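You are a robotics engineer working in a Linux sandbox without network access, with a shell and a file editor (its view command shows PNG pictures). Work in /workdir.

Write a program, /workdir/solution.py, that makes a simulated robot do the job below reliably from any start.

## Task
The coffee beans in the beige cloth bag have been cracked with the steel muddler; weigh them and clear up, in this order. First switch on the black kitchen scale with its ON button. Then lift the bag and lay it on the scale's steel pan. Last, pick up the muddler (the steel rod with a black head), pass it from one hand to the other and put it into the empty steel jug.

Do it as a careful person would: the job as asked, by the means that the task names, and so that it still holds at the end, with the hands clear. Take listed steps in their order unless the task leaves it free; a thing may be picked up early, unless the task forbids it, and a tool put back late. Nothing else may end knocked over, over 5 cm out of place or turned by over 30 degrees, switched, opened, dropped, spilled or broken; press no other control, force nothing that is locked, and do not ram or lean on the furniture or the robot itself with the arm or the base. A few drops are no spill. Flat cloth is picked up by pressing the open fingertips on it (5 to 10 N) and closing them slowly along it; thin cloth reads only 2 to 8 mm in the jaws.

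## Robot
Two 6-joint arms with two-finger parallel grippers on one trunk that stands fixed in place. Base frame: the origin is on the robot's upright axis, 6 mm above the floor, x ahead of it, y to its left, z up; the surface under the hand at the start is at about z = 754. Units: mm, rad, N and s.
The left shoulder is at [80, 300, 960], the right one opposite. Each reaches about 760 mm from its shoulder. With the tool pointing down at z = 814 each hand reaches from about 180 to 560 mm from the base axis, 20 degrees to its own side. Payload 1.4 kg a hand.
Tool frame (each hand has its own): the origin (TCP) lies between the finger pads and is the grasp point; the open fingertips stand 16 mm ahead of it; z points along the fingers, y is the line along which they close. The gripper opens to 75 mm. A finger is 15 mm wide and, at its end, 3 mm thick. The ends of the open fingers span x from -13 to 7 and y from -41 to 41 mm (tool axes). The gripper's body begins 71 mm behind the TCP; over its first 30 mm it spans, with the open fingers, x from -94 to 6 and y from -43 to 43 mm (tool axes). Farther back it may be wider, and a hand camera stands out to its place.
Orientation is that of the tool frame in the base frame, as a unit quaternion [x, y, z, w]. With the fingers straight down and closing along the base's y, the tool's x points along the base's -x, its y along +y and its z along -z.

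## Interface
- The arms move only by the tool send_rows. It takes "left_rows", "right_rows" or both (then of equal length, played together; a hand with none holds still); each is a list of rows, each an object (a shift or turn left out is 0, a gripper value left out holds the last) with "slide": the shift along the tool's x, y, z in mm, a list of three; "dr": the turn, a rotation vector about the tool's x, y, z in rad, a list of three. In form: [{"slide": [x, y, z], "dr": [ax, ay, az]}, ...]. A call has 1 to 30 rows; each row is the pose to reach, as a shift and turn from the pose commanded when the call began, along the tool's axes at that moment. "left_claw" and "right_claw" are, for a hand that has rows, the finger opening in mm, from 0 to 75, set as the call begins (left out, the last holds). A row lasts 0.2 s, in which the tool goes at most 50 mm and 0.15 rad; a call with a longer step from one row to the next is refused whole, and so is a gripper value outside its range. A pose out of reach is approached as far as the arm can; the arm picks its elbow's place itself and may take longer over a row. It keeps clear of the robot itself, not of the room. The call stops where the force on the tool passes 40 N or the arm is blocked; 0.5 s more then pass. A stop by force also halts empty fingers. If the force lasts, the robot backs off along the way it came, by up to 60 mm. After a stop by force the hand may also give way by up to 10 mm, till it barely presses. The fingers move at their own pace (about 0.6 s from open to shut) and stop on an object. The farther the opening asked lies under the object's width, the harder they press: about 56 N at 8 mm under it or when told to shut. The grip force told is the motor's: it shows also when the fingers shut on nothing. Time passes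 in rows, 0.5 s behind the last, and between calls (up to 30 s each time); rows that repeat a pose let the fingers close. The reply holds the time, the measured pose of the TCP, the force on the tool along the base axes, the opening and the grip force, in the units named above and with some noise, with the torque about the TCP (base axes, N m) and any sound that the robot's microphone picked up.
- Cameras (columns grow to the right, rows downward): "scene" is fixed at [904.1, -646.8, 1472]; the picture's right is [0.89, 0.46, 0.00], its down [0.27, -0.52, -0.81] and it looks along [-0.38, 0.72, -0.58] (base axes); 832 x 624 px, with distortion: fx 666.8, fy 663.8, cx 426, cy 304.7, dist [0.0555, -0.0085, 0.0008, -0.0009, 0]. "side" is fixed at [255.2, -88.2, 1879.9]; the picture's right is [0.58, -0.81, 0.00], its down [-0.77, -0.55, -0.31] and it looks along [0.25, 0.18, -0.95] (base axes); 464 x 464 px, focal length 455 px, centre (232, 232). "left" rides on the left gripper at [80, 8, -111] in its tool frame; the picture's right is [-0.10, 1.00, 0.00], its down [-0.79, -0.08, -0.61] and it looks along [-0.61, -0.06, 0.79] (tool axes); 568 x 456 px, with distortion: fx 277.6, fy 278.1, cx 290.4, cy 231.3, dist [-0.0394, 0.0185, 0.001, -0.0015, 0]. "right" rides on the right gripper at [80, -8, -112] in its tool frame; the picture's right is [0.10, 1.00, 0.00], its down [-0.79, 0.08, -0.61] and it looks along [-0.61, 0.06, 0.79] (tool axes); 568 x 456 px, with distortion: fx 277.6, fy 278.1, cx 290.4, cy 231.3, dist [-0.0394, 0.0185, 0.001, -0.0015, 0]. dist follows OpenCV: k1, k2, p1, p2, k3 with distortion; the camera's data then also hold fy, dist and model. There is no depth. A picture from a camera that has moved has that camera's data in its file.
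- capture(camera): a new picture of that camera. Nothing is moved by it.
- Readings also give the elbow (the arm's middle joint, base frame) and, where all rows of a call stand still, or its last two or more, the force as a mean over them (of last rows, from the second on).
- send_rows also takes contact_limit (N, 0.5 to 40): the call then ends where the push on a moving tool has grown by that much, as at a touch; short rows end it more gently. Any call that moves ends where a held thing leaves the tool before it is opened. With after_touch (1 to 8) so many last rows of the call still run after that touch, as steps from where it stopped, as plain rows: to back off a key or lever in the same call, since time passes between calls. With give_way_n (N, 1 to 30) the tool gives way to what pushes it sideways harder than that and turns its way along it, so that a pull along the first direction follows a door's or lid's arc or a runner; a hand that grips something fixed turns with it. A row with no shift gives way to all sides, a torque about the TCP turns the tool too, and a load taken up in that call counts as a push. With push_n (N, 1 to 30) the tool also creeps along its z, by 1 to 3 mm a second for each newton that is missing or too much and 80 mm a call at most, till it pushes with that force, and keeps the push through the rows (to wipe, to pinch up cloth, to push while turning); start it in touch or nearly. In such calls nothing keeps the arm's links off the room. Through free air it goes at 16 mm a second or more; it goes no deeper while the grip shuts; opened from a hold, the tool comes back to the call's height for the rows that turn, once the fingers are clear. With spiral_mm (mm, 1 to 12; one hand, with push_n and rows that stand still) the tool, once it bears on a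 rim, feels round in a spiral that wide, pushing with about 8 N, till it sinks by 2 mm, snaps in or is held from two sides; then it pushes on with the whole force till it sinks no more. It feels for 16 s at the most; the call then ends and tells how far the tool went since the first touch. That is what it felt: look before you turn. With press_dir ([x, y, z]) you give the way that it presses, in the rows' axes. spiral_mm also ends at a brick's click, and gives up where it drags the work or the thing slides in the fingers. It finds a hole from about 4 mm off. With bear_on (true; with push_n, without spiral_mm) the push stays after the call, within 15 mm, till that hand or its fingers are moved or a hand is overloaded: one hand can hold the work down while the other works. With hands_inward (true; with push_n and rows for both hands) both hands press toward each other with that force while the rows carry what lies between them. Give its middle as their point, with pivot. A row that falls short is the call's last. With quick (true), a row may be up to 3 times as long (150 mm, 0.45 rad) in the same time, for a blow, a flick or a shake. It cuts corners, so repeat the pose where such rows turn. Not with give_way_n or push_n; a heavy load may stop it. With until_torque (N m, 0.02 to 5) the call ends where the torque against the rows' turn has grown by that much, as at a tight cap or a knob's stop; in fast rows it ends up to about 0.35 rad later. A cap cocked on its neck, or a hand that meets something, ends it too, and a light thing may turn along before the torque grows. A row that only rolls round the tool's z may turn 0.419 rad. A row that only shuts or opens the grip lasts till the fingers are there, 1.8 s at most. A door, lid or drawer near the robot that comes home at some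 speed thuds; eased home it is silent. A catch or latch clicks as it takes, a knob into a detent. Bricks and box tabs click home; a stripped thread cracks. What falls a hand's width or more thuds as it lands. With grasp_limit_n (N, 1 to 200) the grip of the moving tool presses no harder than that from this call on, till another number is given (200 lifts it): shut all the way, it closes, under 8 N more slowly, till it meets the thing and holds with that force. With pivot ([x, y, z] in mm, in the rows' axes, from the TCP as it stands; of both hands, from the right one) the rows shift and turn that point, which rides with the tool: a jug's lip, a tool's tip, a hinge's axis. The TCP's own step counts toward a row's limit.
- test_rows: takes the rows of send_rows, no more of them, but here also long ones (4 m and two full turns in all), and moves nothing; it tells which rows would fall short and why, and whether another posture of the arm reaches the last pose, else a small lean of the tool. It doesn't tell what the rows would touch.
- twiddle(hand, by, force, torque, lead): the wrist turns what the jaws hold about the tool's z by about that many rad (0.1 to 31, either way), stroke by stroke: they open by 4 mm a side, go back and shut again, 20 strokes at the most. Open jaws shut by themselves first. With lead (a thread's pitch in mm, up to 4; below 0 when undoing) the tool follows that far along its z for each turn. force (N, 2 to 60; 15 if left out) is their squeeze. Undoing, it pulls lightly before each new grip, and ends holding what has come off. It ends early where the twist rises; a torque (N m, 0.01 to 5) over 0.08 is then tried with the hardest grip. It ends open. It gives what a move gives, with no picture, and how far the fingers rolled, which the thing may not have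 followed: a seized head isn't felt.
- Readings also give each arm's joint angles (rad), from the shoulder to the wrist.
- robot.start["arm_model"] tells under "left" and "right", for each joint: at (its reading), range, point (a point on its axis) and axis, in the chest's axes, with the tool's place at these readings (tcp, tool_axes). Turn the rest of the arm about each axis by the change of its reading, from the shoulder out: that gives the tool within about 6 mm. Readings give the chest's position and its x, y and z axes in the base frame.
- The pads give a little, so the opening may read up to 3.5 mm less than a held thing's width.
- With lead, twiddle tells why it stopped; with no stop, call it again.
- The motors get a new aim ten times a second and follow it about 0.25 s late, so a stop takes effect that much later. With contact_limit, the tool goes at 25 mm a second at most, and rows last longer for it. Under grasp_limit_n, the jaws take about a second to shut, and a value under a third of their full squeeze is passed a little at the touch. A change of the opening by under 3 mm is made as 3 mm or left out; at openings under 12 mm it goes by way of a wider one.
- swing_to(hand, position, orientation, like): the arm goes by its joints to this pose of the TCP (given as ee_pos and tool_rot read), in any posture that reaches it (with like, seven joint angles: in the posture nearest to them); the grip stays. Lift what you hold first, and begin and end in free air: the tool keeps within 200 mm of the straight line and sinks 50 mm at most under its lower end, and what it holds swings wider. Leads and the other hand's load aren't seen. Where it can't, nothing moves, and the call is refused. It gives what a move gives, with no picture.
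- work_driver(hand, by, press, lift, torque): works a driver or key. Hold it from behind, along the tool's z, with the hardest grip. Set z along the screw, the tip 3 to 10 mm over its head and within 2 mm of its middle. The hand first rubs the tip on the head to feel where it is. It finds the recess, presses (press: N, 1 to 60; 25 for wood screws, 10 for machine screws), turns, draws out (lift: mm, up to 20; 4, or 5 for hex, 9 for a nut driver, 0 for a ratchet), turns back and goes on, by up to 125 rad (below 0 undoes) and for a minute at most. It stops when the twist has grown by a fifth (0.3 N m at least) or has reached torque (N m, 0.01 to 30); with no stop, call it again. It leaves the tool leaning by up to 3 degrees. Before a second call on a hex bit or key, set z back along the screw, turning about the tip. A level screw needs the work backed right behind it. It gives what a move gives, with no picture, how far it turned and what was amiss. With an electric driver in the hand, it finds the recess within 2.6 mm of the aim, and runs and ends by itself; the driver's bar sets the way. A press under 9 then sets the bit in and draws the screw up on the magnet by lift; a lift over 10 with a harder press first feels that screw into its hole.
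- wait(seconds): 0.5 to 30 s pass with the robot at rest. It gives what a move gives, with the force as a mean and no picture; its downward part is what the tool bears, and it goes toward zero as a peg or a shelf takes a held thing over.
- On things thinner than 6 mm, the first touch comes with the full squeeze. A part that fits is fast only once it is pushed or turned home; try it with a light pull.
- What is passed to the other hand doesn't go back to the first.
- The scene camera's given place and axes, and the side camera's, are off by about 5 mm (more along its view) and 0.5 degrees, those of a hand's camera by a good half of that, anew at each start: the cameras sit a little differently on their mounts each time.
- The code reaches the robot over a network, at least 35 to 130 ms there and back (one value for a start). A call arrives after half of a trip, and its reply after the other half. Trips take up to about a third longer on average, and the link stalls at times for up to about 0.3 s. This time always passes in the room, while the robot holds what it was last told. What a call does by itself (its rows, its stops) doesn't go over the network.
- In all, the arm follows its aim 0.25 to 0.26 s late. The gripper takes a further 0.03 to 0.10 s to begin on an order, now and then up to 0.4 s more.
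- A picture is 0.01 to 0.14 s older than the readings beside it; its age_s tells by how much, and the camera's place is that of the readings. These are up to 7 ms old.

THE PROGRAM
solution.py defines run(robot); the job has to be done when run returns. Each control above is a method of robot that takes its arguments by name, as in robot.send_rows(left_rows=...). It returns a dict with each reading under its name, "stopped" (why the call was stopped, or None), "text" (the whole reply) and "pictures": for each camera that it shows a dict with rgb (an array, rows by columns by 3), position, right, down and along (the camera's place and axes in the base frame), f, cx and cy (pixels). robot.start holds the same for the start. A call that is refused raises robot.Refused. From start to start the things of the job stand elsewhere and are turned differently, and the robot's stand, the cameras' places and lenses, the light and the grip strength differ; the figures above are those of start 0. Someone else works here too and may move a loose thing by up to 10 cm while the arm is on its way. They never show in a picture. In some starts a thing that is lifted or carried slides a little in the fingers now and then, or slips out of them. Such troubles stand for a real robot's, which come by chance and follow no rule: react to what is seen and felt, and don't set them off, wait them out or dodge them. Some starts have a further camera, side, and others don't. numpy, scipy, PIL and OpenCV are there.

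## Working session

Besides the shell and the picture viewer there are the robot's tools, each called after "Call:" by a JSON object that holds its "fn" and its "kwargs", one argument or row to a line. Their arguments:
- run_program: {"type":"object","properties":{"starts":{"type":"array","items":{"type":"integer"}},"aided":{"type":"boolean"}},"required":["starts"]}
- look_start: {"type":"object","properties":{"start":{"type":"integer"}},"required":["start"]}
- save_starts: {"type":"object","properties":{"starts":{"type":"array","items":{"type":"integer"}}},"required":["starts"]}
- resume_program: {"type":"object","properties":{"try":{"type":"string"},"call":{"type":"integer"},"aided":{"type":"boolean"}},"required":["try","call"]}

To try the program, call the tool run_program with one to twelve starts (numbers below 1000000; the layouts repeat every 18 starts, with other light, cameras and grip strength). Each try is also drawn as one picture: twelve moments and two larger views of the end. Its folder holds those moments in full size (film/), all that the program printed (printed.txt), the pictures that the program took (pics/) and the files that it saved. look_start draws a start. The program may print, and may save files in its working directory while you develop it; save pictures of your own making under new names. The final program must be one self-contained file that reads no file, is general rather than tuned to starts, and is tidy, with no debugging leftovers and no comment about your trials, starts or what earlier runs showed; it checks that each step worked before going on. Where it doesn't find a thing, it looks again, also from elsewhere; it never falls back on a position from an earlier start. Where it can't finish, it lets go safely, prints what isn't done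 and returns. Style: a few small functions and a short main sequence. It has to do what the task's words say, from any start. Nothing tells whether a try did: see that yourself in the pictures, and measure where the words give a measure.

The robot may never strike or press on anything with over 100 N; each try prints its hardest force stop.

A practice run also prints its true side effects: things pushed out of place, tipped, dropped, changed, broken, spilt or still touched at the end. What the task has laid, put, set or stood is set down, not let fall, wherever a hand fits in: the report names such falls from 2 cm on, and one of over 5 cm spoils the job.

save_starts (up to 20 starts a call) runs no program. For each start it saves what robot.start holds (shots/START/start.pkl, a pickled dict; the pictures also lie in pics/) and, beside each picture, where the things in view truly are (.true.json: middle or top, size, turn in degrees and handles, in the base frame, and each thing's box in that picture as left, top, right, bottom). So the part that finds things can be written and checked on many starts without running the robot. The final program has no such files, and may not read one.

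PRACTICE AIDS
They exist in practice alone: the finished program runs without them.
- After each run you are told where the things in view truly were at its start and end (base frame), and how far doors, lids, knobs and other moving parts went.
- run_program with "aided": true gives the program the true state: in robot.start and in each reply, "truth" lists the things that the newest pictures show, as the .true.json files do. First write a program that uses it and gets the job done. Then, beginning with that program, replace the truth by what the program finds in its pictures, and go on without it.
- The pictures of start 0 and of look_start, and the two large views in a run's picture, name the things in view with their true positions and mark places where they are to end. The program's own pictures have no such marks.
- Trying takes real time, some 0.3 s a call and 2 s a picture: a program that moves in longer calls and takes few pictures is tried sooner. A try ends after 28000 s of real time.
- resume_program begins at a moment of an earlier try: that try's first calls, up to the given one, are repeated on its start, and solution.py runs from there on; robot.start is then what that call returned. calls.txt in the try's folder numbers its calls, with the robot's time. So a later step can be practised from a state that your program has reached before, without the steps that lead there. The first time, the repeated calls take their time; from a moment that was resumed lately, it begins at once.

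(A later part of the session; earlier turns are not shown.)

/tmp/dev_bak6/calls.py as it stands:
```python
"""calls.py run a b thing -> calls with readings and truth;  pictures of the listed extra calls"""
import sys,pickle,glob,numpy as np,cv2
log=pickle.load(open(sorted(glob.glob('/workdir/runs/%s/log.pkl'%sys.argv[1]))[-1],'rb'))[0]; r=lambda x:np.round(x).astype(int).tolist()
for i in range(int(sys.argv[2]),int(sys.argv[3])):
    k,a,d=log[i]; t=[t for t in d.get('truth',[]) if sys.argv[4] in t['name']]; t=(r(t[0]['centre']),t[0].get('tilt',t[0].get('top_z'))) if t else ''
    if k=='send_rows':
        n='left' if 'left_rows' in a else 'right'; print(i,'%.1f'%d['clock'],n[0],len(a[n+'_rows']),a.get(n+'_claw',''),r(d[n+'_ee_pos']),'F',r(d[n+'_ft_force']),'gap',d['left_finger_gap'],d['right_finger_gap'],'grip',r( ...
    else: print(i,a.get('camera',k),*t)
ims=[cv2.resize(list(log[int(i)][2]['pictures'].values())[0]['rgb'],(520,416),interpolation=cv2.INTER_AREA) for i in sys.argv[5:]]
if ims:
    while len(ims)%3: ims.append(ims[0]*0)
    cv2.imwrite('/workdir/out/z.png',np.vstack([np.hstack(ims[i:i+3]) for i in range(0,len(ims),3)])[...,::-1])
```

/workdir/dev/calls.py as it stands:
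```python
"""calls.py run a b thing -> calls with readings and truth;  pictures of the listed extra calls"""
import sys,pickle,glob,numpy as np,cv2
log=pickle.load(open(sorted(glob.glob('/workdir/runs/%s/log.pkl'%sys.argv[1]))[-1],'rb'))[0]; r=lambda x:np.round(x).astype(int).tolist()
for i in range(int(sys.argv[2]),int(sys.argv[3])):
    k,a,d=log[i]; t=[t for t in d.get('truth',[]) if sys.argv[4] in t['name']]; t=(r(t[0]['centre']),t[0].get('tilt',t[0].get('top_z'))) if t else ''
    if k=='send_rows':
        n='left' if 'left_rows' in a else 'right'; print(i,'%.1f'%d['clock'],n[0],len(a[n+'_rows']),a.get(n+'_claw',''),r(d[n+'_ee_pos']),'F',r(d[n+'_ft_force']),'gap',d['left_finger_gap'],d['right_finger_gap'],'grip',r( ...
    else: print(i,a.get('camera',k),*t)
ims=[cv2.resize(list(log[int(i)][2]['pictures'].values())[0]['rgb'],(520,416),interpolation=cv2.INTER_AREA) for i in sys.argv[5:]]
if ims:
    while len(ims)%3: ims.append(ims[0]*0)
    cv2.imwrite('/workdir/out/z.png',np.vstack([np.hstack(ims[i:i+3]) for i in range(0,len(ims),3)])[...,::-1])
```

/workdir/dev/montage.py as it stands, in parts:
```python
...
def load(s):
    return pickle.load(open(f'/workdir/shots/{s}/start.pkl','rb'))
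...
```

```bash
cd /workdir/dev && python3 calls.py 020_start45 146 157 "milk jug"; cat > h14.py <<'E'
import pickle,glob,sys,numpy as np
log,rec=pickle.load(open('/workdir/runs/020_start45/log.pkl','rb'))
print([(i,int(np.linalg.norm(np.array([431,-194,812])-d[h+'_ee_pos']))) for i,(k,a,d) in enumerate(log[:155]) if k=='send_rows' for h in('left','right') if h+'_rows' in a and np.linalg.norm(np.array([431,-194,812])-d[h+'_ee_pos'])<200])
E
python3 h14.py; grep -n "" ../runs/020_start45/notes.txt | awk -F'[: ]' '$2>125 && $2<160' | cut -c1-110
```

```text
146 left [431, -194, 812] 0
147 269.8 l 14  [456, 146, 997] F [-4, 2, -2] gap 75.1 71.6 grip 0 [431, -194, 812] 0
148 left [431, -194, 812] 0
149 274.2 l 16  [245, 401, 996] F [3, 1, 1] gap 75.1 71.6 grip 0 [431, -194, 812] 0
150 276.6 r 8  [245, -348, 1039] F [1, -2, 0] gap 75.1 71.6 grip 0 [431, -194, 812] 0
151 right [431, -194, 812] 0
152 282.3 r 21  [455, -155, 941] F [-4, -2, 0] gap 75.1 71.6 grip 0 [448, -212, 812] 0
153 right [471, -235, 812] 0
154 288.3 r 24  [244, -399, 997] F [3, 0, 2] gap 75.1 71.6 grip 0 [490, -255, 812] 0
155 292.3 l 16  [203, 180, 1037] F [1, 2, -3] gap 75.1 71.6 grip 0 [490, -255, 812] 0
156 left [490, -255, 812] 0
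[(56, 174), (58, 187), (63, 163), (64, 164), (65, 166), (70, 172), (71, 188), (72, 198), (108, 192), (109, 192), (110, 178), (115, 177), (116, 175), (117, 174), (118, 191), (121, 199), (152, 136)]
79:127 hint muddler 0.75 [705.91, -605.3, 759.46, 4.9]
80:127 plan 2.63 1586 [-0.54, 0.39, 1.17, 0.81, 0.01, -0.43]
81:129 measure muddler right 0.64 [656.65, -546.82, 759.46, 5.26]
82:129 hint muddler 0.7400000095367432 [454.27, -720.44, 759.46, 6.15]
83:129 plan 2.03 1642 [-0.7, 0.34, 0.93, 1.29, 0.01, 0.08]
84:131 measure muddler right 0.71 [649.66, -727.1, 759.46, 3.63]
85:131 hint muddler 0.699999988079071 [469.59, -777.72, 759.46, 1.5]
86:131 plan 1.35 1683 [-0.69, 0.54, 0.71, 1.51, 0.02, -0.4]
87:133 measure muddler right 0.6 [467.57, -749.67, 759.46, 0.05]
88:133 hint muddler 0.699999988079071 [536.84, -851.3, 759.46, 1.95]
89:133 plan 2.01 1642 [-0.78, 0.21, 1.1, 1.26, 0.01, 0.08]
90:135 measure muddler right 0.81 [726.82, -812.51, 759.46, 2.8]
91:135 plan 2.49 1089 [-0.43, 0.38, 1.18, 0.89, 0.39, -0.51]
92:137 measure muddler right 0.7 [718.83, -816.49, 759.46, 2.84]
93:137 hint muddler 0.6600000262260437 [229.68, -238.81, 759.46, 4.48]
94:138 plan 1.9 612 [-0.99, 0.57, 1.02, 1.06, 0.6, 0.81]
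95:140 measure muddler left 0.65 [232.19, -235.52, 759.46, 4.5]
96:140 hint muddler 0.6299999952316284 [292.33, -808.23, 759.46, 3.95]
97:141 plan 1.77 1592 [-1.28, 0.03, 1.76, 0.57, 0.03, 0.07]
98:143 measure muddler right 0.6 [155.89, -924.11, 759.46, 4.34]
99:144 plan 0.87 1687 [0.22, -0.43, 1.67, 1.55, -0.06, -0.05]
100:146 survey muddler 0.6899999976158142 [521.1, 148.52, 759.46, 5.69]
101:146 plan 1.36 1641 [-0.39, 0.27, 1.27, 1.06, -0.03, -0.0]
102:148 measure muddler left 0.59 [615.39, 45.81, 759.46, 6.02]
103:149 plan 0.85 1687 [-0.28, -0.44, 1.68, 1.54, 0.0, 0.09]
104:151 survey muddler 0.7400000095367432 [402.52, -198.42, 759.46, 0.58]
105:151 plan 0.34 2213 [0.43, 0.5, 1.1, 1.37, -0.06, -1.16]
106:153 measure muddler right 0.49 [442.58, -168.21, 759.46, 2.81]
107:154 plan 0.87 1687 [-0.72, -0.43, 1.67, 1.55, -0.02, -0.01]
108:156 survey muddler 0.5899999737739563 [262.27, -137.71, 759.46, 4.11]
109:157 plan 0.86 1687 [0.7, -0.46, 1.68, 1.55, -0.02, 0.07]
110:159 survey muddler 0.6899999976158142 [249.46, -139.74, 759.46, 5.56]
111:159 plan 0.13 1737 [0.34, -0.01, 1.73, 1.26, -0.02, 0.07]
```

```bash
cd /workdir/dev; ls; wc -l p[0-9]_*.py; cat p1_kin.py p2_rig.py
```

```text
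acc.py
bagev.py
bagv.py
calls.py
crops.py
devtail.py
e1.py
e2.py
e3.py
e4.py
e5.py
ed.py
ev.py
ev2.py
ev3.py
ev4.py
final.py
fric.py
g1.py
g10.py
g11.py
g12.py
g13.py
g14.py
g15.py
g2.py
g3.py
g4.py
g5.py
g6.py
g7.py
g8.py
g9.py
geo.py
h1.py
h10.py
h11.py
h12.py
h13.py
h14.py
h2.py
h3.py
h4.py
h5.py
h6.py
h7.py
h8.py
h9.py
ident.py
ident2.py
ident3.py
ident4.py
ident5.py
ident6.py
ident7.py
inhand.py
kin.py
lab.py
lay.py
mk.sh
mkdata.py
mock.py
montage.py
off.py
old
ov1.py
ov2.py
p1_kin.py
p2_rig.py
p3_fit.py
p4_find.py
p5_plan.py
p6_look.py
p7_steps.py
refit.py
rel.py
scalefit.py
sh.py
sh2.py
sheet.py
sk.py
sk2.py
stiff.py
t1.py
t2.py
t3.py
t4.py
t5.py
t6.py
tilt.py
tr.py
x0.py
x1.py
x10.py
x2.py
x3.py
x4.py
x5.py
x6.py
x7.py
x8.py
x8a.py
x9.py
xr.py
zoom.py
  139 p1_kin.py
  204 p2_rig.py
  103 p3_fit.py
  134 p4_find.py
  152 p5_plan.py
  143 p6_look.py
  405 p7_steps.py
 1280 total
"""Switch the scale on, lay the bag on its pan, pass the muddler over and stand it in the jug."""
import cv2
import numpy as np
from scipy.spatial.transform import Rotation

X, Y, Z = 0, 1, 2

# The arms. Joints: swing, shoulder, elbow, wrist pitch, wrist yaw, roll.
SIDES = {"left": 1, "right": -1}
UPPER_ARM, FOREARM, WRIST, HAND, CRANK = 264.0, 252.3, 74.0, 166.3, 43.7
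JOINT_LOW = np.array([-2.4, -1.4, 0.15, -1.15, -1.4, -1.95])
JOINT_HIGH = np.array([2.4, 1.95, 2.7, 1.65, 1.4, 1.95])
HOME = np.array([0, 0.466, 1.388, 1.284, 0, 0])
STIFFNESS = np.array([80, 80, 80, 10, 10, 10])  # N m / rad
FRICTION = np.array([3, 9, 6.5, 5.5, 7.5, 5.5]) / 1000  # rad that a joint trails its command
GIVE = np.array([0, 2.7, 0, 8, 11, 0]) / 1000  # rad / N m
PLAY = np.array([0, 0, 0, 2, 2, 0]) / 1000  # rad
PARK = np.array([0.5, -0.3, 1.76, 1.44, 0, 0])  # the left arm's; the right one's is its mirror image
FINGERTIP = np.array([5.0, 0, 16])
FINGER = ((0, 2, 9, 6), (-8, 4, -12, 12), (-15, 8, -42, 19), (-48, 8, -48, 17))  # balls: x, outward, z, radius
BODY = np.array([  # the hand as balls: tool x, y, z and radius
    [-22, 25, -86, 28], [-22, -25, -86, 28], [-66, 25, -86, 28], [-66, -25, -86, 28],
    [-44, 0, -125, 36], [-44, 0, -166, 42], [80, 0, -111, 25], [35, 0, -135, 12]])

# What the readings hide, as a mean and a spread. Arm: joint zeros, tilt and shift of its foot, camera mount.
ARM_MEAN = np.r_[0, 0, 0.0045, 0, 0, 0, 0, -0.0196, 0, 0, 0, 2, np.zeros(6)]
ARM_SPREAD = np.r_[0.007, 0.005, 0.007, 0.05, 0.035, 0.045, 0.004, 0.005, 0.002, 1, 1.5, 1.5, [2] * 3, [0.0035] * 3]
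CAMERA_SPREAD = np.r_[4, 4, 7, [0.007] * 3]
SLOTS = {"left": slice(0, 18), "right": slice(18, 36), "scene": slice(36, 42), "side": slice(42, 48),
         "scale": slice(48, 52), "jitter": slice(52, 58)}
JITTER = np.r_[[0.6] * 3, [0.002] * 3]

WORK_HEIGHT = 758.0  # first guess of the table's height, which the cameras correct
CRUISE = 170  # height over the table at which the hands travel
PAN_HEIGHT, BOARD_HEIGHT, MUDDLER_LENGTH = 24.0, 29.0, 210.0
BAR_FRONT, BAR_END, BAR_LOW, BAR_HIGH = 165, 435, 795, 860  # the crossbar on which the arms stand
PRESSES = (7, 14, 22, 30)  # N on the ON button, try by try
LOADS = {  # balls that cover a carried thing: x, y, z, radius
    "bag": np.array([(x, y, 30, 28) for x, y in ((-50, 0), (40, 0), (0, -40), (10, 100), (-35, 130), (-75, 125))]),
    "muddler": np.array([(x, 0, 0, 13) for x in (13, 60, 105, 150, 197)]),
}


# ---------------------------------------------------------------- geometry

def shift(x=0.0, y=0.0, z=0.0):
    offset = np.stack(np.broadcast_arrays(x, y, z), -1)
    frame = np.tile(np.eye(4), offset.shape[:-1] + (1, 1))
    frame[..., :3, 3] = offset
    return frame


def turn(axis, angle):
    frame, i, j = shift(np.zeros(np.shape(angle))), (axis + 1) % 3, (axis + 2) % 3
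    frame[..., i, i] = frame[..., j, j] = np.cos(angle)
    frame[..., j, i], frame[..., i, j] = np.sin(angle), -np.sin(angle)
    return frame


def frame_of(position, rotation):
    frame = shift(*position)
    frame[:3, :3] = rotation
    return frame


def nudge(six):
    """Frame for a shift and a rotation vector."""
    return frame_of(six[:3], cv2.Rodrigues(np.array(six[3:], float))[0])


def place(frame, points):
    """Points (n by 3) of a frame, or of a stack of frames, in the parent frame."""
    return np.asarray(points) @ frame[..., :3, :3].swapaxes(-1, -2) + frame[..., None, :3, 3]


def where(frame):
    return frame[..., :3, 3]


def length(vectors):
    return np.linalg.norm(vectors, axis=-1)


def unit(vectors):
    return vectors / np.maximum(length(vectors), 1e-9)[..., None]


def grid(*axes):
    """All combinations of the values, as one flat array for each axis."""
    return [values.ravel() for values in np.meshgrid(*axes, indexing="ij")]


def pointing(heading, dip, roll=0.0):
    """Tool orientation with the fingers toward a heading, so far below the horizon."""
    return turn(Z, heading) @ turn(Y, np.pi / 2 + dip) @ turn(Z, roll)


# ---------------------------------------------------------------- arm model

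def links(side, joints):
    """Frames of the six joints and of the tool, as the motors tell them."""
    q = np.moveaxis(joints, -1, 0)
    frames = [shift(60, 300 * side, 960) @ turn(Z, q[0])]
    for step in (shift(x=20) @ turn(Y, q[1]), shift(z=UPPER_ARM) @ turn(Y, q[2]),
                 shift(z=FOREARM) @ turn(Y, q[3]), shift(z=WRIST) @ turn(X, q[4]),
                 turn(Z, q[5]), shift(CRANK, 0, HAND)):
        frames.append(frames[-1] @ step)
    return frames


def solve_joints(side, tool):
    """Joint angles for a tool frame; the elbow comes out straight where it is out of reach."""
    wrist = where(tool @ shift(-CRANK, 0, -HAND)) - [60, 300 * side, 960]
    swing = np.arctan2(wrist[..., Y], wrist[..., X])
    rest = turn(Z, -swing) @ tool
    pitch = np.arctan2(rest[..., X, Z], rest[..., Z, Z]) % (2 * np.pi)
    rest = turn(Y, -pitch) @ rest
    yaw = np.arctan2(-rest[..., Y, Z], rest[..., Z, Z])
    rest = turn(X, -yaw) @ rest
    out = length(wrist[..., :2]) - 20 - WRIST * np.sin(pitch)
    up = wrist[..., Z] - WRIST * np.cos(pitch)
    elbow = np.arccos(np.clip((out**2 + up**2 - UPPER_ARM**2 - FOREARM**2) / (2 * UPPER_ARM * FOREARM), -1, 1))
    shoulder = np.arctan2(out, up) - np.arctan2(FOREARM * np.sin(elbow), UPPER_ARM + FOREARM * np.cos(elbow))
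    roll = np.arctan2(rest[..., Y, X], rest[..., X, X])
    return np.stack([swing, shoulder, elbow, pitch - shoulder - elbow, yaw, roll], -1)


def torques(side, joints, force, at=(0, 0, 0)):
    """Joint torques (N m) of a force at a point of the tool."""
    frames = links(side, joints)
    point = where(frames[-1] @ shift(*at))
    return np.stack([(np.cross(point - where(frame), force) * frame[..., :3, axis]).sum(-1)
                     for frame, axis in zip(frames, (Z, Y, Y, Y, X, Z))], -1) / 1000


def sag(side, joints):
    """Give and play of the gears under the hand's weight, which the motors do not see."""
    load = torques(side, joints, [0, 0, -8.8], at=(-35, 0, -120))
    return load * GIVE + np.tanh(load / 0.1) * PLAY


class Trouble(Exception):
    """A step cannot be done."""


class Arm:
    """One arm: true poses from its readings, and moves in joint space."""

    def __init__(self, rig, name):
        self.rig, self.name, self.side = rig, name, SIDES[name]
        self.command = self.joints()
        self.mount = np.linalg.inv(self.told()) @ camera_frame(rig.reply["pictures"][name])
        self.carrying, self.held, self.load = None, None, np.zeros((0, 4))
        self.stale = []  # postures from which another look would tell nothing new

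    def read(self, key):
        return self.rig.reply[f"{self.name}_{key}"]

    def told(self):
        return frame_of(self.read("ee_pos"), Rotation.from_quat(self.read("tool_rot")).as_matrix())

    def joints(self):
        return solve_joints(self.side, self.told())

    def bias(self, errors=None):
        """Error of the joint zeros, and the frame that corrects the arm as a whole."""
        errors = (self.rig.errors if errors is None else errors)[SLOTS[self.name]]
        tilt = nudge(np.r_[0, 0, 0, errors[6:9]])
        home, bent = links(self.side, np.array([HOME, HOME + errors[:6] + sag(self.side, HOME)]))[-1]
        return errors[:6], shift(*(where(home) - where(tilt @ bent) + errors[9:12])) @ tilt

    def frames(self, joints, errors=None):
        zeros, base = self.bias(errors)
        return [base @ frame for frame in links(self.side, joints + zeros + sag(self.side, joints))]

    def tool(self):
        return self.frames(self.joints())[-1]

    def solve(self, tool, slack=0.0):
        """Joint readings at which the tool truly has this frame; NaN where it cannot."""
        zeros, base = self.bias()
        joints = solve_joints(self.side, np.linalg.inv(base) @ tool)
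        reached = joints[..., 2] > 0.01
        joints = joints - zeros - sag(self.side, joints)
        reached &= ((joints > JOINT_LOW - slack) & (joints < JOINT_HIGH + slack)).all(-1)
        return np.where(reached[..., None], joints, np.nan)

    def balls(self, joints, opening=None):
        """Centres and radii of balls that cover the arm's far half, its hand and its load."""
        frames, half = self.frames(joints), (opening or self.read("finger_gap")) / 2
        fingers = [[x, sign * (half + out), z, radius] for x, out, z, radius in FINGER for sign in (1, -1)]
        parts = np.vstack([fingers, BODY, self.load])
        elbow, wrist = where(frames[2]), where(frames[3])
        forearm = np.stack([elbow + (wrist - elbow) * part for part in (0, 0.33, 0.67, 1)], -2)
        return np.concatenate([place(frames[-1], parts[:, :3]), forearm], -2), np.r_[parts[:, 3], [42] * 4]

    def send(self, path, claw=None):
        """Command these joint angles, one row each."""
        for first in range(0, len(path), 30):
            part = np.array(path[first:first + 30])
            steps = np.linalg.inv(links(self.side, self.command)[-1]) @ links(self.side, part)[-1]
            rows = [{"slide": where(step).tolist(), "dr": Rotation.from_matrix(step[:3, :3]).as_rotvec().tolist()}
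                    for step in steps]
            fingers = {} if claw is None else {f"{self.name}_claw": claw}
            try:
                self.rig.reply = self.rig.robot.send_rows(**{f"{self.name}_rows": rows}, **fingers)
            except self.rig.robot.Refused as refusal:
                raise Trouble(str(refusal)) from None
            stop = self.rig.reply["stopped"]
            if not stop and claw is None and "out of reach" in self.rig.reply["text"]:
                way = np.linspace([self.command, *part[:-1]], part, 10).reshape(-1, 6)
                self.command = way[length(way - self.joints()).argmin()]
                self.rig.margin += 4
                raise Trouble(f"the {self.name} arm fell short")
            self.command = self.joints() if stop else part[-1]
            if stop and claw is None:
                if "left the tool" in stop and self.carrying:
                    raise Trouble(f"the {self.release()} slipped out of the {self.name} hand")
                raise Trouble(stop)

    def follow(self, *goals, pace=1.0):
        """Move the command through joint goals, at a share of the full pace."""
        if np.isnan(goals).any():
            raise Trouble("out of reach")
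        path = [self.command]
        for goal in goals:
            tools = links(self.side, np.linspace(path[-1], goal, 11))[-1]
            far = length(np.diff(where(tools), axis=0)).max() / 35
            turned = length(np.diff(tools[:, :3, :3], axis=0).reshape(-1, 9)).max() / 0.16
            path += list(np.linspace(path[-1], goal, int(10 * max(far, turned) / pace) + 2)[1:])
        self.send(path[1:])

    def grip(self, opening):
        self.send([self.command], claw=opening)

    def hold(self, name, frame):
        """Note that the hand now carries a thing that has this frame."""
        self.carrying, self.held = name, np.linalg.inv(self.tool()) @ frame
        self.load = np.c_[place(self.held, LOADS[name][:, :3]), LOADS[name][:, 3]]
        self.rig.found.pop(name, None)

    def release(self):
        """Note that the hand is empty, and that what it carried is to be looked for below. Returns its name."""
        name, self.carrying, self.load = self.carrying, None, np.zeros((0, 4))
        if name and name != self.rig.other(self).carrying:
            frame = self.tool() @ self.held
            self.rig.found[name] = np.r_[where(frame)[:2], self.rig.level(name), np.arctan2(frame[Y, X], frame[X, X])]
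        return name

    def settle(self, goal, within=1.5):
        """Work the command until friction and load no longer keep the tool off its goal."""
        for _ in range(6):
            miss, lag = goal - self.joints(), self.command - self.joints()
            if length(where(links(self.side, goal)[-1]) - where(self.told())) < within:
                break
            reverse = (miss * lag < 0) & (np.abs(miss) > 0.002)
            self.follow(self.command + miss + reverse * np.sign(miss) * FRICTION)

    def leaning(self, joints, force):
        """The command with which the fingertips, held at these joint angles, press down with a force."""
        return joints + torques(self.side, joints, [0, 0, -force], FINGERTIP) / STIFFNESS


def camera_frame(picture):
    return frame_of(picture["position"], np.column_stack([picture[axis] for axis in ("right", "down", "along")]))


class View:
    """A picture, and the way from the base frame into it."""

    def __init__(self, rig, name, picture):
        self.rig, self.name, self.picture, self.arm = rig, name, picture, rig.arms.get(name)
        self.told = camera_frame(picture)
        self.image = np.log(picture["rgb"].astype(np.float32) + 12)
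        if self.arm:
            self.joints = solve_joints(self.arm.side, self.told @ np.linalg.inv(self.arm.mount))
            self.hide_gripper(self.arm.read("finger_gap") / 2)

    def hide_gripper(self, half):
        parts = [[[x, sign * (half + out), z] for x, out, z in
                  ((9, -2, 19), (9, 5, 19), (-14, -2, 0), (-45, -2, -66), (12, -2, -66), (12, 32, -66), (12, 20, -35))]
                 for sign in (1, -1)]
        parts.append([[x, y, z] for y in (-45, 45) for x, z in ((10, -64), (-30, -71), (-94, -110), (0, -125))])
        mask = np.zeros(self.image.shape[:2], np.uint8)
        for part in parts:
            cv2.fillConvexPoly(mask, cv2.convexHull(self.pixels(part, self.arm.mount).astype(np.int32)), 1)
        self.image[mask > 0] = np.nan

    def frame(self, errors=None):
        errors = self.rig.errors if errors is None else errors
        seat = self.arm.frames(self.joints, errors)[-1] @ self.arm.mount if self.arm else self.told
        return seat @ nudge(errors[SLOTS[self.name]][-6:] + errors[SLOTS["jitter"]])

    def pixels(self, points, frame=None):
        frame, picture = self.frame() if frame is None else frame, self.picture
        x, y, depth = np.moveaxis((np.asarray(points) - where(frame)) @ frame[:3, :3], -1, 0)
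        x, y = np.clip([x, y] / np.maximum(depth, 1e-3), -1.6, 1.6)
        k1, k2, p1, p2, k3 = picture.get("dist", np.zeros(5))
        square = np.minimum(x * x + y * y, 2.0)
        radial = 1 + square * (k1 + square * (k2 + square * k3))
        u = x * radial + 2 * p1 * x * y + p2 * (square + 2 * x * x)
        v = y * radial + p1 * (square + 2 * y * y) + 2 * p2 * x * y
        return np.stack([picture["f"] * u + picture["cx"], picture.get("fy", picture["f"]) * v + picture["cy"]], -1)

    def tone(self, mix, blur):
        """The picture's log colours made into one channel, by weights or by a function, and smoothed."""
        return cv2.GaussianBlur(mix(self.image) if callable(mix) else self.image @ np.float32(mix), (0, 0), blur)


def sample(image, pixels):
    """Values of an image at a 2-D array of pixel positions; NaN outside."""
    return cv2.remap(image, pixels.astype(np.float32), None, cv2.INTER_LINEAR,
                     borderMode=cv2.BORDER_CONSTANT, borderValue=np.nan)


class Rig:
    """The robot with its latest readings, and what has been learnt about it and the room."""

    def __init__(self, robot):
        self.robot, self.reply = robot, robot.start
        self.errors = np.r_[ARM_MEAN, ARM_MEAN, np.zeros(12), 0, 0, WORK_HEIGHT + PAN_HEIGHT, 0, np.zeros(6)]
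        self.doubt = np.diag(np.r_[ARM_SPREAD, ARM_SPREAD, CAMERA_SPREAD, CAMERA_SPREAD, 0, 0, 12, 0, JITTER]**2)
        self.arms = {name: Arm(self, name) for name in SIDES}
        self.fixed = [name for name in ("scene", "side") if name in robot.start["pictures"]]
        self.found = {}  # the things' poses: x, y, z of the foot, and heading
        self.explored = np.array([(60, 300 * side, 0, 300) for side in SIDES.values()])  # ground without tall clutter
        self.sketches, self.presses = dict(SKETCHES), list(PRESSES)
        self.alarms, self.doubted = set(), set()
        self.margin = 5  # mm between a hand and the robot's body
        self.bag_arm = self.cloth = self.taker = self.origin = None

    def look(self, name):
        return View(self, name, self.robot.capture(camera=name)["pictures"][name])

    @property
    def table(self):
        return self.errors[SLOTS["scale"]][Z] - PAN_HEIGHT

    def level(self, name):
        return self.table + (BOARD_HEIGHT if name == "bag" else 0)

    def other(self, arm):
        return next(other for other in self.arms.values() if other is not arm)
```

```bash
cd /workdir/dev; cat p5_plan.py p6_look.py
```

```text
# ---------------------------------------------------------------- moving about

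POSTS = {  # upright cylinders that cover a thing: x, y, radius, height
    "scale": [(0, 0, 92, 24), (-70, 0, 88, 24)],
    "jug": [(0, 0, 46, 112), (52, 0, 32, 108)],
    "filled jug": [(0, 0, 85, 215)],
    "bag": [(0, 0, 130, -6), (0, 0, 75, 18), (-30, 120, 55, 5)],
    "muddler": [(x, 0, 24, 26) for x in (15, 60, 105, 150, 195)],
}
TRUNK = [(60, 300, 1020, 58), (60, -300, 1020, 58), (-30, 0, 2000, 45)]  # the shoulders and the mast: x, y, top, radius


def posts(name, pose):
    x, y, radius, height = np.transpose(POSTS[name])
    return np.c_[place(standing(*pose), np.c_[x, y, height]), radius]


def gaps(arm, joints, ignore=(), touching=slice(0)):
    """Room (mm) between the arm and the nearest thing known to be there; some of its balls may touch the work."""
    rig, other = arm.rig, arm.rig.other(arm)
    centres, radii = arm.balls(joints)
    x, y, z = np.moveaxis(centres, -1, 0)

    def off(cylinders):
        return [np.maximum(np.hypot(x - at_x, y - at_y) - radius, z - top) for at_x, at_y, top, radius in cylinders]

    things = [post for name, pose in rig.found.items() if name not in ignore for post in posts(name, pose)]
    room = np.min([z - rig.table, *off(things)], 0)
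    room[..., touching] = np.inf
    bar = np.max([x - BAR_FRONT, z - BAR_HIGH, BAR_LOW - z, np.abs(y) - BAR_END], 0)
    room = np.minimum(room, np.min([bar, *off(TRUNK)], 0) - rig.margin)
    if "arm" not in ignore:
        for centre, radius in zip(*other.balls(other.command)):
            room = np.minimum(room, length(centres - centre) - radius)
    return (room - radii).min(-1)


def headroom(arm, joints):
    """Height of the arm over the table, less an allowance for tall clutter away from the things that were found."""
    centres, radii = arm.balls(joints)
    away = np.full(centres.shape[:-1], np.inf)
    for x, y, _, radius in arm.rig.explored:
        away = np.minimum(away, np.hypot(centres[..., X] - x, centres[..., Y] - y) - radius)
    return (centres[..., Z] - radii - np.clip(1.2 * (away + radii - 100), 0, 120)).min(-1) - arm.rig.table


def strain(joints):
    """Grows as a posture nears the limits of the joints."""
    return (((2 * joints - JOINT_LOW - JOINT_HIGH) / (JOINT_HIGH - JOINT_LOW))**6).sum(-1)


def weigh_plans(arm, stages, cost, room=25, ignore=(), touching=slice(0)):
    """Joint angles for tool frames (stage by plan), and each plan's cost with its strain and lack of room."""
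    joints = arm.solve(np.array(stages))
    possible = np.isfinite(joints).all((0, 2))
    free = gaps(arm, joints[:, possible], ignore, touching).min(0)
    extra = np.full(len(possible), np.inf)
    extra[possible] = np.where(free > 0, 3 * np.maximum(1 - free / room, 0)**2, np.inf)
    extra[possible] += 0.5 * strain(joints[:, possible]).max(0)
    return joints, cost + extra


def cheapest(joints, cost):
    note('plan', cost.min(), np.argmin(cost), joints[-1, np.argmin(cost)])
    if not np.isfinite(cost.min()):
        raise Trouble("out of reach")
    return joints[:, np.argmin(cost)]


def travel(arm, goal):
    """Go to joint angles by a short way that stays high and clear of things."""
    if np.allclose(arm.command, goal):
        return
    part, random, best = np.linspace(0, 1, 25)[:, None, None], np.random.default_rng(0), np.zeros((2, 1, 6))
    for spread in (0.5, 0.25, 0.1):
        detours = best + random.normal(size=(2, 150, 6)) * np.linspace(0, spread, 150)[:, None]
        ways = arm.command + part * (goal - arm.command) + np.sin(np.pi * part) * detours[0]
        ways += np.sin(2 * np.pi * part) * detours[1] / 3
        free, height = gaps(arm, ways), headroom(arm, ways)
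        tips = where(links(arm.side, ways)[-1])
        from_end = np.minimum(length(tips - tips[0]), length(tips - tips[-1]))
        tight = (np.minimum(35, free[[0, -1]].min() + 0.2 * from_end) - free).max(0)
        low = (np.minimum(CRUISE, height[[0, -1]].min() + 0.7 * from_end) - height).max(0)
        beyond = ((ways < JOINT_LOW - 0.1) | (ways > JOINT_HIGH + 0.1))[1:].any((0, 2))
        long = length(np.diff(tips, axis=0)).sum(0) / 8 + 10 * length(np.diff(ways, axis=0)).sum(0)
        choice = np.argmin(4 * tight + low + long + 1000 * beyond)
        best = detours[:, [choice]]
    if tight[choice] > 8 or low[choice] > 25: note('travel', arm.name, tight[choice], low[choice], free[:, choice].min())  # dev
    if len(arm.load): note('carry', tips[:, choice, Z].max() - arm.rig.table)  # dev
    arm.follow(*ways[3::3, choice], pace=0.6 if len(arm.load) else 1.0)


def park(arm):
    """Take an empty hand out of the way."""
    if not arm.carrying:
        travel(arm, PARK * [arm.side, 1, 1, 1, 1, 1])


def rise(arm, stages):
    """Go back up through those of the stages that the hand has passed."""
    nearest = length(where(links(arm.side, stages)[-1]) - where(arm.told())).argmin()
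    arm.follow(*stages[nearest::-1], pace=0.3)


def bearing(arm, point):
    return np.arctan2(point[Y] - 300 * arm.side, point[X] - 60)


def reach(arm, point):
    return np.hypot(point[Y] - 300 * arm.side, point[X] - 60)


def by_fingertips(frames):
    """Tool frames whose fingertips have their lowest edge where these frames have their origin."""
    return frames @ shift(0.5 + 6 * np.tanh(frames[..., Z, X] / 0.3), 0, -FINGERTIP[Z])


def outline(sketch, pose):
    """The points that have to be in view for a sketch to fit."""
    return place(standing(*pose), [(*point, height) for line, height, _, offsets, _ in sketch
                                   for point in pairs(line, offsets).reshape(-1, 2)[::3]])


def behind_bar(eyes, points):
    """For each eye, the share of the points that the crossbar hides from it."""
    rays = eyes[:, None] - points
    heights = np.linspace(BAR_LOW, BAR_HIGH, 4)[:, None, None]
    x, y, _ = np.moveaxis(points + rays * ((heights - points[:, Z]) / rays[..., Z])[..., None], -1, 0)
    return ((x < BAR_FRONT + 5) & (np.abs(y) < BAR_END + 5)).any(0).mean(1)


def viewpoints(arm, points, distance=280, side=(0, 0, 1)):
    """Postures from which the hand's camera has some points in view, clear of its fingers and load, with costs."""
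    aside, dip, roll, far, off_centre = grid(
        np.linspace(-0.9, 0.9, 5), np.linspace(0.4, 2, 9), np.linspace(-1.5, 1.5, 7),
        [0.7, 0.85, 1, 1.2, 1.4, 1.7, 2.1, 2.7], [-0.4, 0, 0.4])
    sight = where(arm.mount) + (distance * far)[:, None] * unit(where(shift(-0.25, off_centre, 0.97)))
    target = points.mean(0)
    tools = shift(*target) @ pointing(bearing(arm, target) + aside, dip, roll) @ shift(*-sight.T)
    eyes = tools @ arm.mount
    right, down, depth = place(np.linalg.inv(eyes), points).T
    outside = np.maximum(np.abs(down / depth + 0.46) - 0.3, np.abs(right / depth) - 0.9).clip(0).max(0)
    facing = unit(where(eyes) - target) @ side
    cost = (0.3 * aside**2 + 0.1 * roll**2 + 3 * (1 / facing.clip(0.01) - 1) + 2 * np.abs(far - 1)
            + 12 * outside + 12 * behind_bar(where(eyes), points) + (reach(arm, where(tools).T) - 500).clip(0) / 40
            + np.where(off_centre, 0.3, 10 * bool(arm.carrying)))
    joints, cost = weigh_plans(arm, [tools], cost, room=40)
    if arm.stale:
        cost += (3 - 2 * length(joints - np.array(arm.stale)[:, None]).min(0)).clip(0)
    return joints, np.where(headroom(arm, joints[0]) > 160, cost, np.inf)


# ---------------------------------------------------------------- finding the things

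SURE = {"scale": 0.6, "muddler": 0.72, "jug": 0.6, "bag": 0.52}  # least likeness at which a thing counts as seen


def sightings(rig, name, arms):
    """Scored guesses at a thing's pose: first from the fixed cameras, then from one hand's picture after another."""
    sketch = STEEL_HALF if name == "muddler" else rig.sketches[name]  # the crossbar may hide the muddler's head
    for arm in rig.arms.values():
        park(arm)
    for camera in rig.fixed: record('fixed', '', rig.look(camera), 0, [0])  # dev
    yield [fit for camera in rig.fixed for fit in spot(rig.look(camera), sketch, [500, 0, rig.level(name)], 850)]
    for out, swing in zip(*grid([280, 560], [0.3, -0.7, 1.3])):
        for arm in arms:
            target = np.array([60 + out * np.cos(swing), (300 + out * np.sin(swing)) * arm.side, rig.level(name)])
            view = look_at(arm, target[None], 460)
            record('survey', '', view, 0, target)  # dev
            yield spot(view, sketch, target, 450)[:1]


def hints(rig, name, arms):
    """Where to look closely for a thing: twice where it was last, then at the best few guesses from each picture."""
    if name in rig.found:
        yield from [rig.found[name]] * 2
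    for fits in sightings(rig, name, arms):
        note('hints', name, *[np.r_[score, pose[:2]] for score, pose in fits])
        tried = []
        for score, pose in sorted(fits, key=lambda fit: -fit[0]):
            if score > SURE[name] - 0.1 and len(tried) < 3 and all(length(pose[:2] - old) > 70 for old in tried):
                tried.append(pose[:2])
                yield pose


def best_eye(arms, points):
    """The arm whose camera gets the best view of some points; None if none gets a fair one."""
    costs = {arm: viewpoints(arm, points)[1].min() for arm in arms}
    return min(costs, key=costs.get) if min(costs.values()) < 12 else None


def look_at(arm, points, *how):
    park(arm.rig.other(arm))
    travel(arm, cheapest(*viewpoints(arm, points, *how))[0])
    return arm.rig.look(arm.name)


def measure(rig, view, name, hint):
    """The score and the exact pose of a thing that a close picture shows near a hint."""
    sketch = rig.sketches[name]
    score, pose = spot(view, sketch, [*hint[:2], rig.level(name)], max(200, size(sketch) + 60))[0]
    if name == "muddler" and behind_bar(where(view.frame())[None], place(standing(*pose), [(15, 0, 14)])):
        shaft_score, pose = spot(view, SKETCHES["shaft"], pose[:3], 25)[0]
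        score = (score + shaft_score) / 2
    record('measure', name, view, score, pose)  # dev
    if name == "scale" and score > SURE[name] - 0.15:
        return (1, rig.found["scale"]) if fit_scale(rig, view, pose) else (0, pose)
    return score, pose


def locate(rig, name, arm=None):
    """Find a thing, and measure it with the camera of this hand or else of the better placed one.

    A middling likeness counts only where a look from another side agrees with it."""
    arms = [arm] if arm else rig.arms.values()
    for pose in hints(rig, name, arms):
        for look in range(4):
            hint, points = pose, outline(rig.sketches[name], pose)
            arm = best_eye(arms, points)
            if not arm or reach(arm, hint) > 950:
                break
            view = look_at(arm, points)
            score, pose = measure(rig, view, name, hint)
            arm.stale.append(arm.command)
            if score < SURE[name]:
                break
            if length((pose - hint)[:2]) < (40 if score > SURE[name] + 0.12 else 12 if look else 0):
                rig.found[name], rig.explored = pose, np.vstack([rig.explored, posts(name, pose)])
                rig.doubted.discard(name)
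                for arm in rig.arms.values():
                    arm.stale.clear()
                return view
    raise Trouble(f"the {name} is not to be seen")


def sight_rod(arm, view):
    """Correct the hold on the muddler by how far it has pivoted between the fingers, and return that angle.

    The mirror-like rod shows as a strip with edges at its sides, streaks along it and no edges across it."""
    pivots, grip = np.radians(np.arange(-22, 22.1, 0.5)), where(np.linalg.inv(arm.held))[X]
    free = np.arange(grip + 30, MUDDLER_LENGTH - 15, 3) if grip < MUDDLER_LENGTH / 2 else np.arange(15, grip - 30, 3)
    axes = place(arm.tool() @ turn(Y, pivots) @ arm.held, where(shift(free)))[:, :, None]
    sideways = unit(np.cross(axes[:, -1:] - axes[:, :1], axes - where(view.frame())))
    image = cv2.GaussianBlur(view.image, (0, 0), 0.7)
    strips = np.array([sample(image, pixels) for pixels in view.pixels(axes + np.arange(-21, 22)[:, None] * sideways)])
    across, along = (step / (length(step) + 0.15)[..., None] for step in map(
        np.nan_to_num, (strips[:, :, 2:] - strips[:, :, :-2], np.diff(strips[:, :, 1:-1], axis=1))))
    offsets = np.arange(-7, 8)
    off_axis = np.abs(np.arange(-20, 21)[:, None] - offsets)
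    edges = length(across).mean(1) @ np.exp(-(off_axis - 11.7)**2 / 2) / 4.9
    streaks = (length(across.mean(1)) - 1.5 * length(along).mean(1)) @ (off_axis < 14) / 27
    scores = (edges + streaks - offsets**2 / 1000).max(1)
    note('pivot', view.name, np.degrees(pivots[scores.argmax()]), scores.max(), scores[np.abs(pivots - pivots[scores.argmax()]) > 0.09].max())
    record('rod', 'muddler', view, 0, arm.tool() @ arm.held)  # dev
    pivot = pivots[scores.argmax()] if scores.max() > 0.2 else 0
    arm.hold("muddler", arm.tool() @ turn(Y, pivot) @ arm.held)
    return pivot


def check_in_place(rig, name):
    """Raise the alarm where a camera shows that a thing has been moved; once at most for each camera."""
    for camera in [*rig.fixed, *rig.arms]:
        view = rig.look(camera)
        score, pose = spot(view, rig.sketches[name], rig.found[name][:3], 130)[0]
        record('hover', name, view, score, pose - rig.found[name])  # dev
        clearly = score > max(SURE[name], pinpoint(view, rig.sketches[name], rig.found[name])[0] + 0.05) + 0.05
        if clearly and 20 < length((pose - rig.found[name])[:2]) < 130 and (camera, name) not in rig.alarms:
            rig.alarms.add((camera, name))
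            rig.doubted.add(name)
            raise Trouble(f"the {name} seems to have been moved")


def come_down(arm, name, stages, force):
    """Go down on a thing through the stages, from the first, and bear on it with a force."""
    try:
        check_in_place(arm.rig, name)
        for before, goal in zip(stages, stages[1:-1]):
            arm.follow(arm.command + goal - before, pace=0.3)
            arm.settle(goal)
        check_in_place(arm.rig, name)
        arm.follow(arm.command + arm.leaning(stages[-1], force) - stages[-2], pace=0.2)
    except Trouble:
        rise(arm, stages)
        raise


def approach(arm, name, plans):
    """Bring the hand to the first stage of the best plan for a thing. Returns all its stages."""
    if name in arm.rig.doubted:
        locate(arm.rig, name, arm)
    stages = cheapest(*plans(arm, standing(*arm.rig.found[name])))
    travel(arm, stages[0])
    return stages
```

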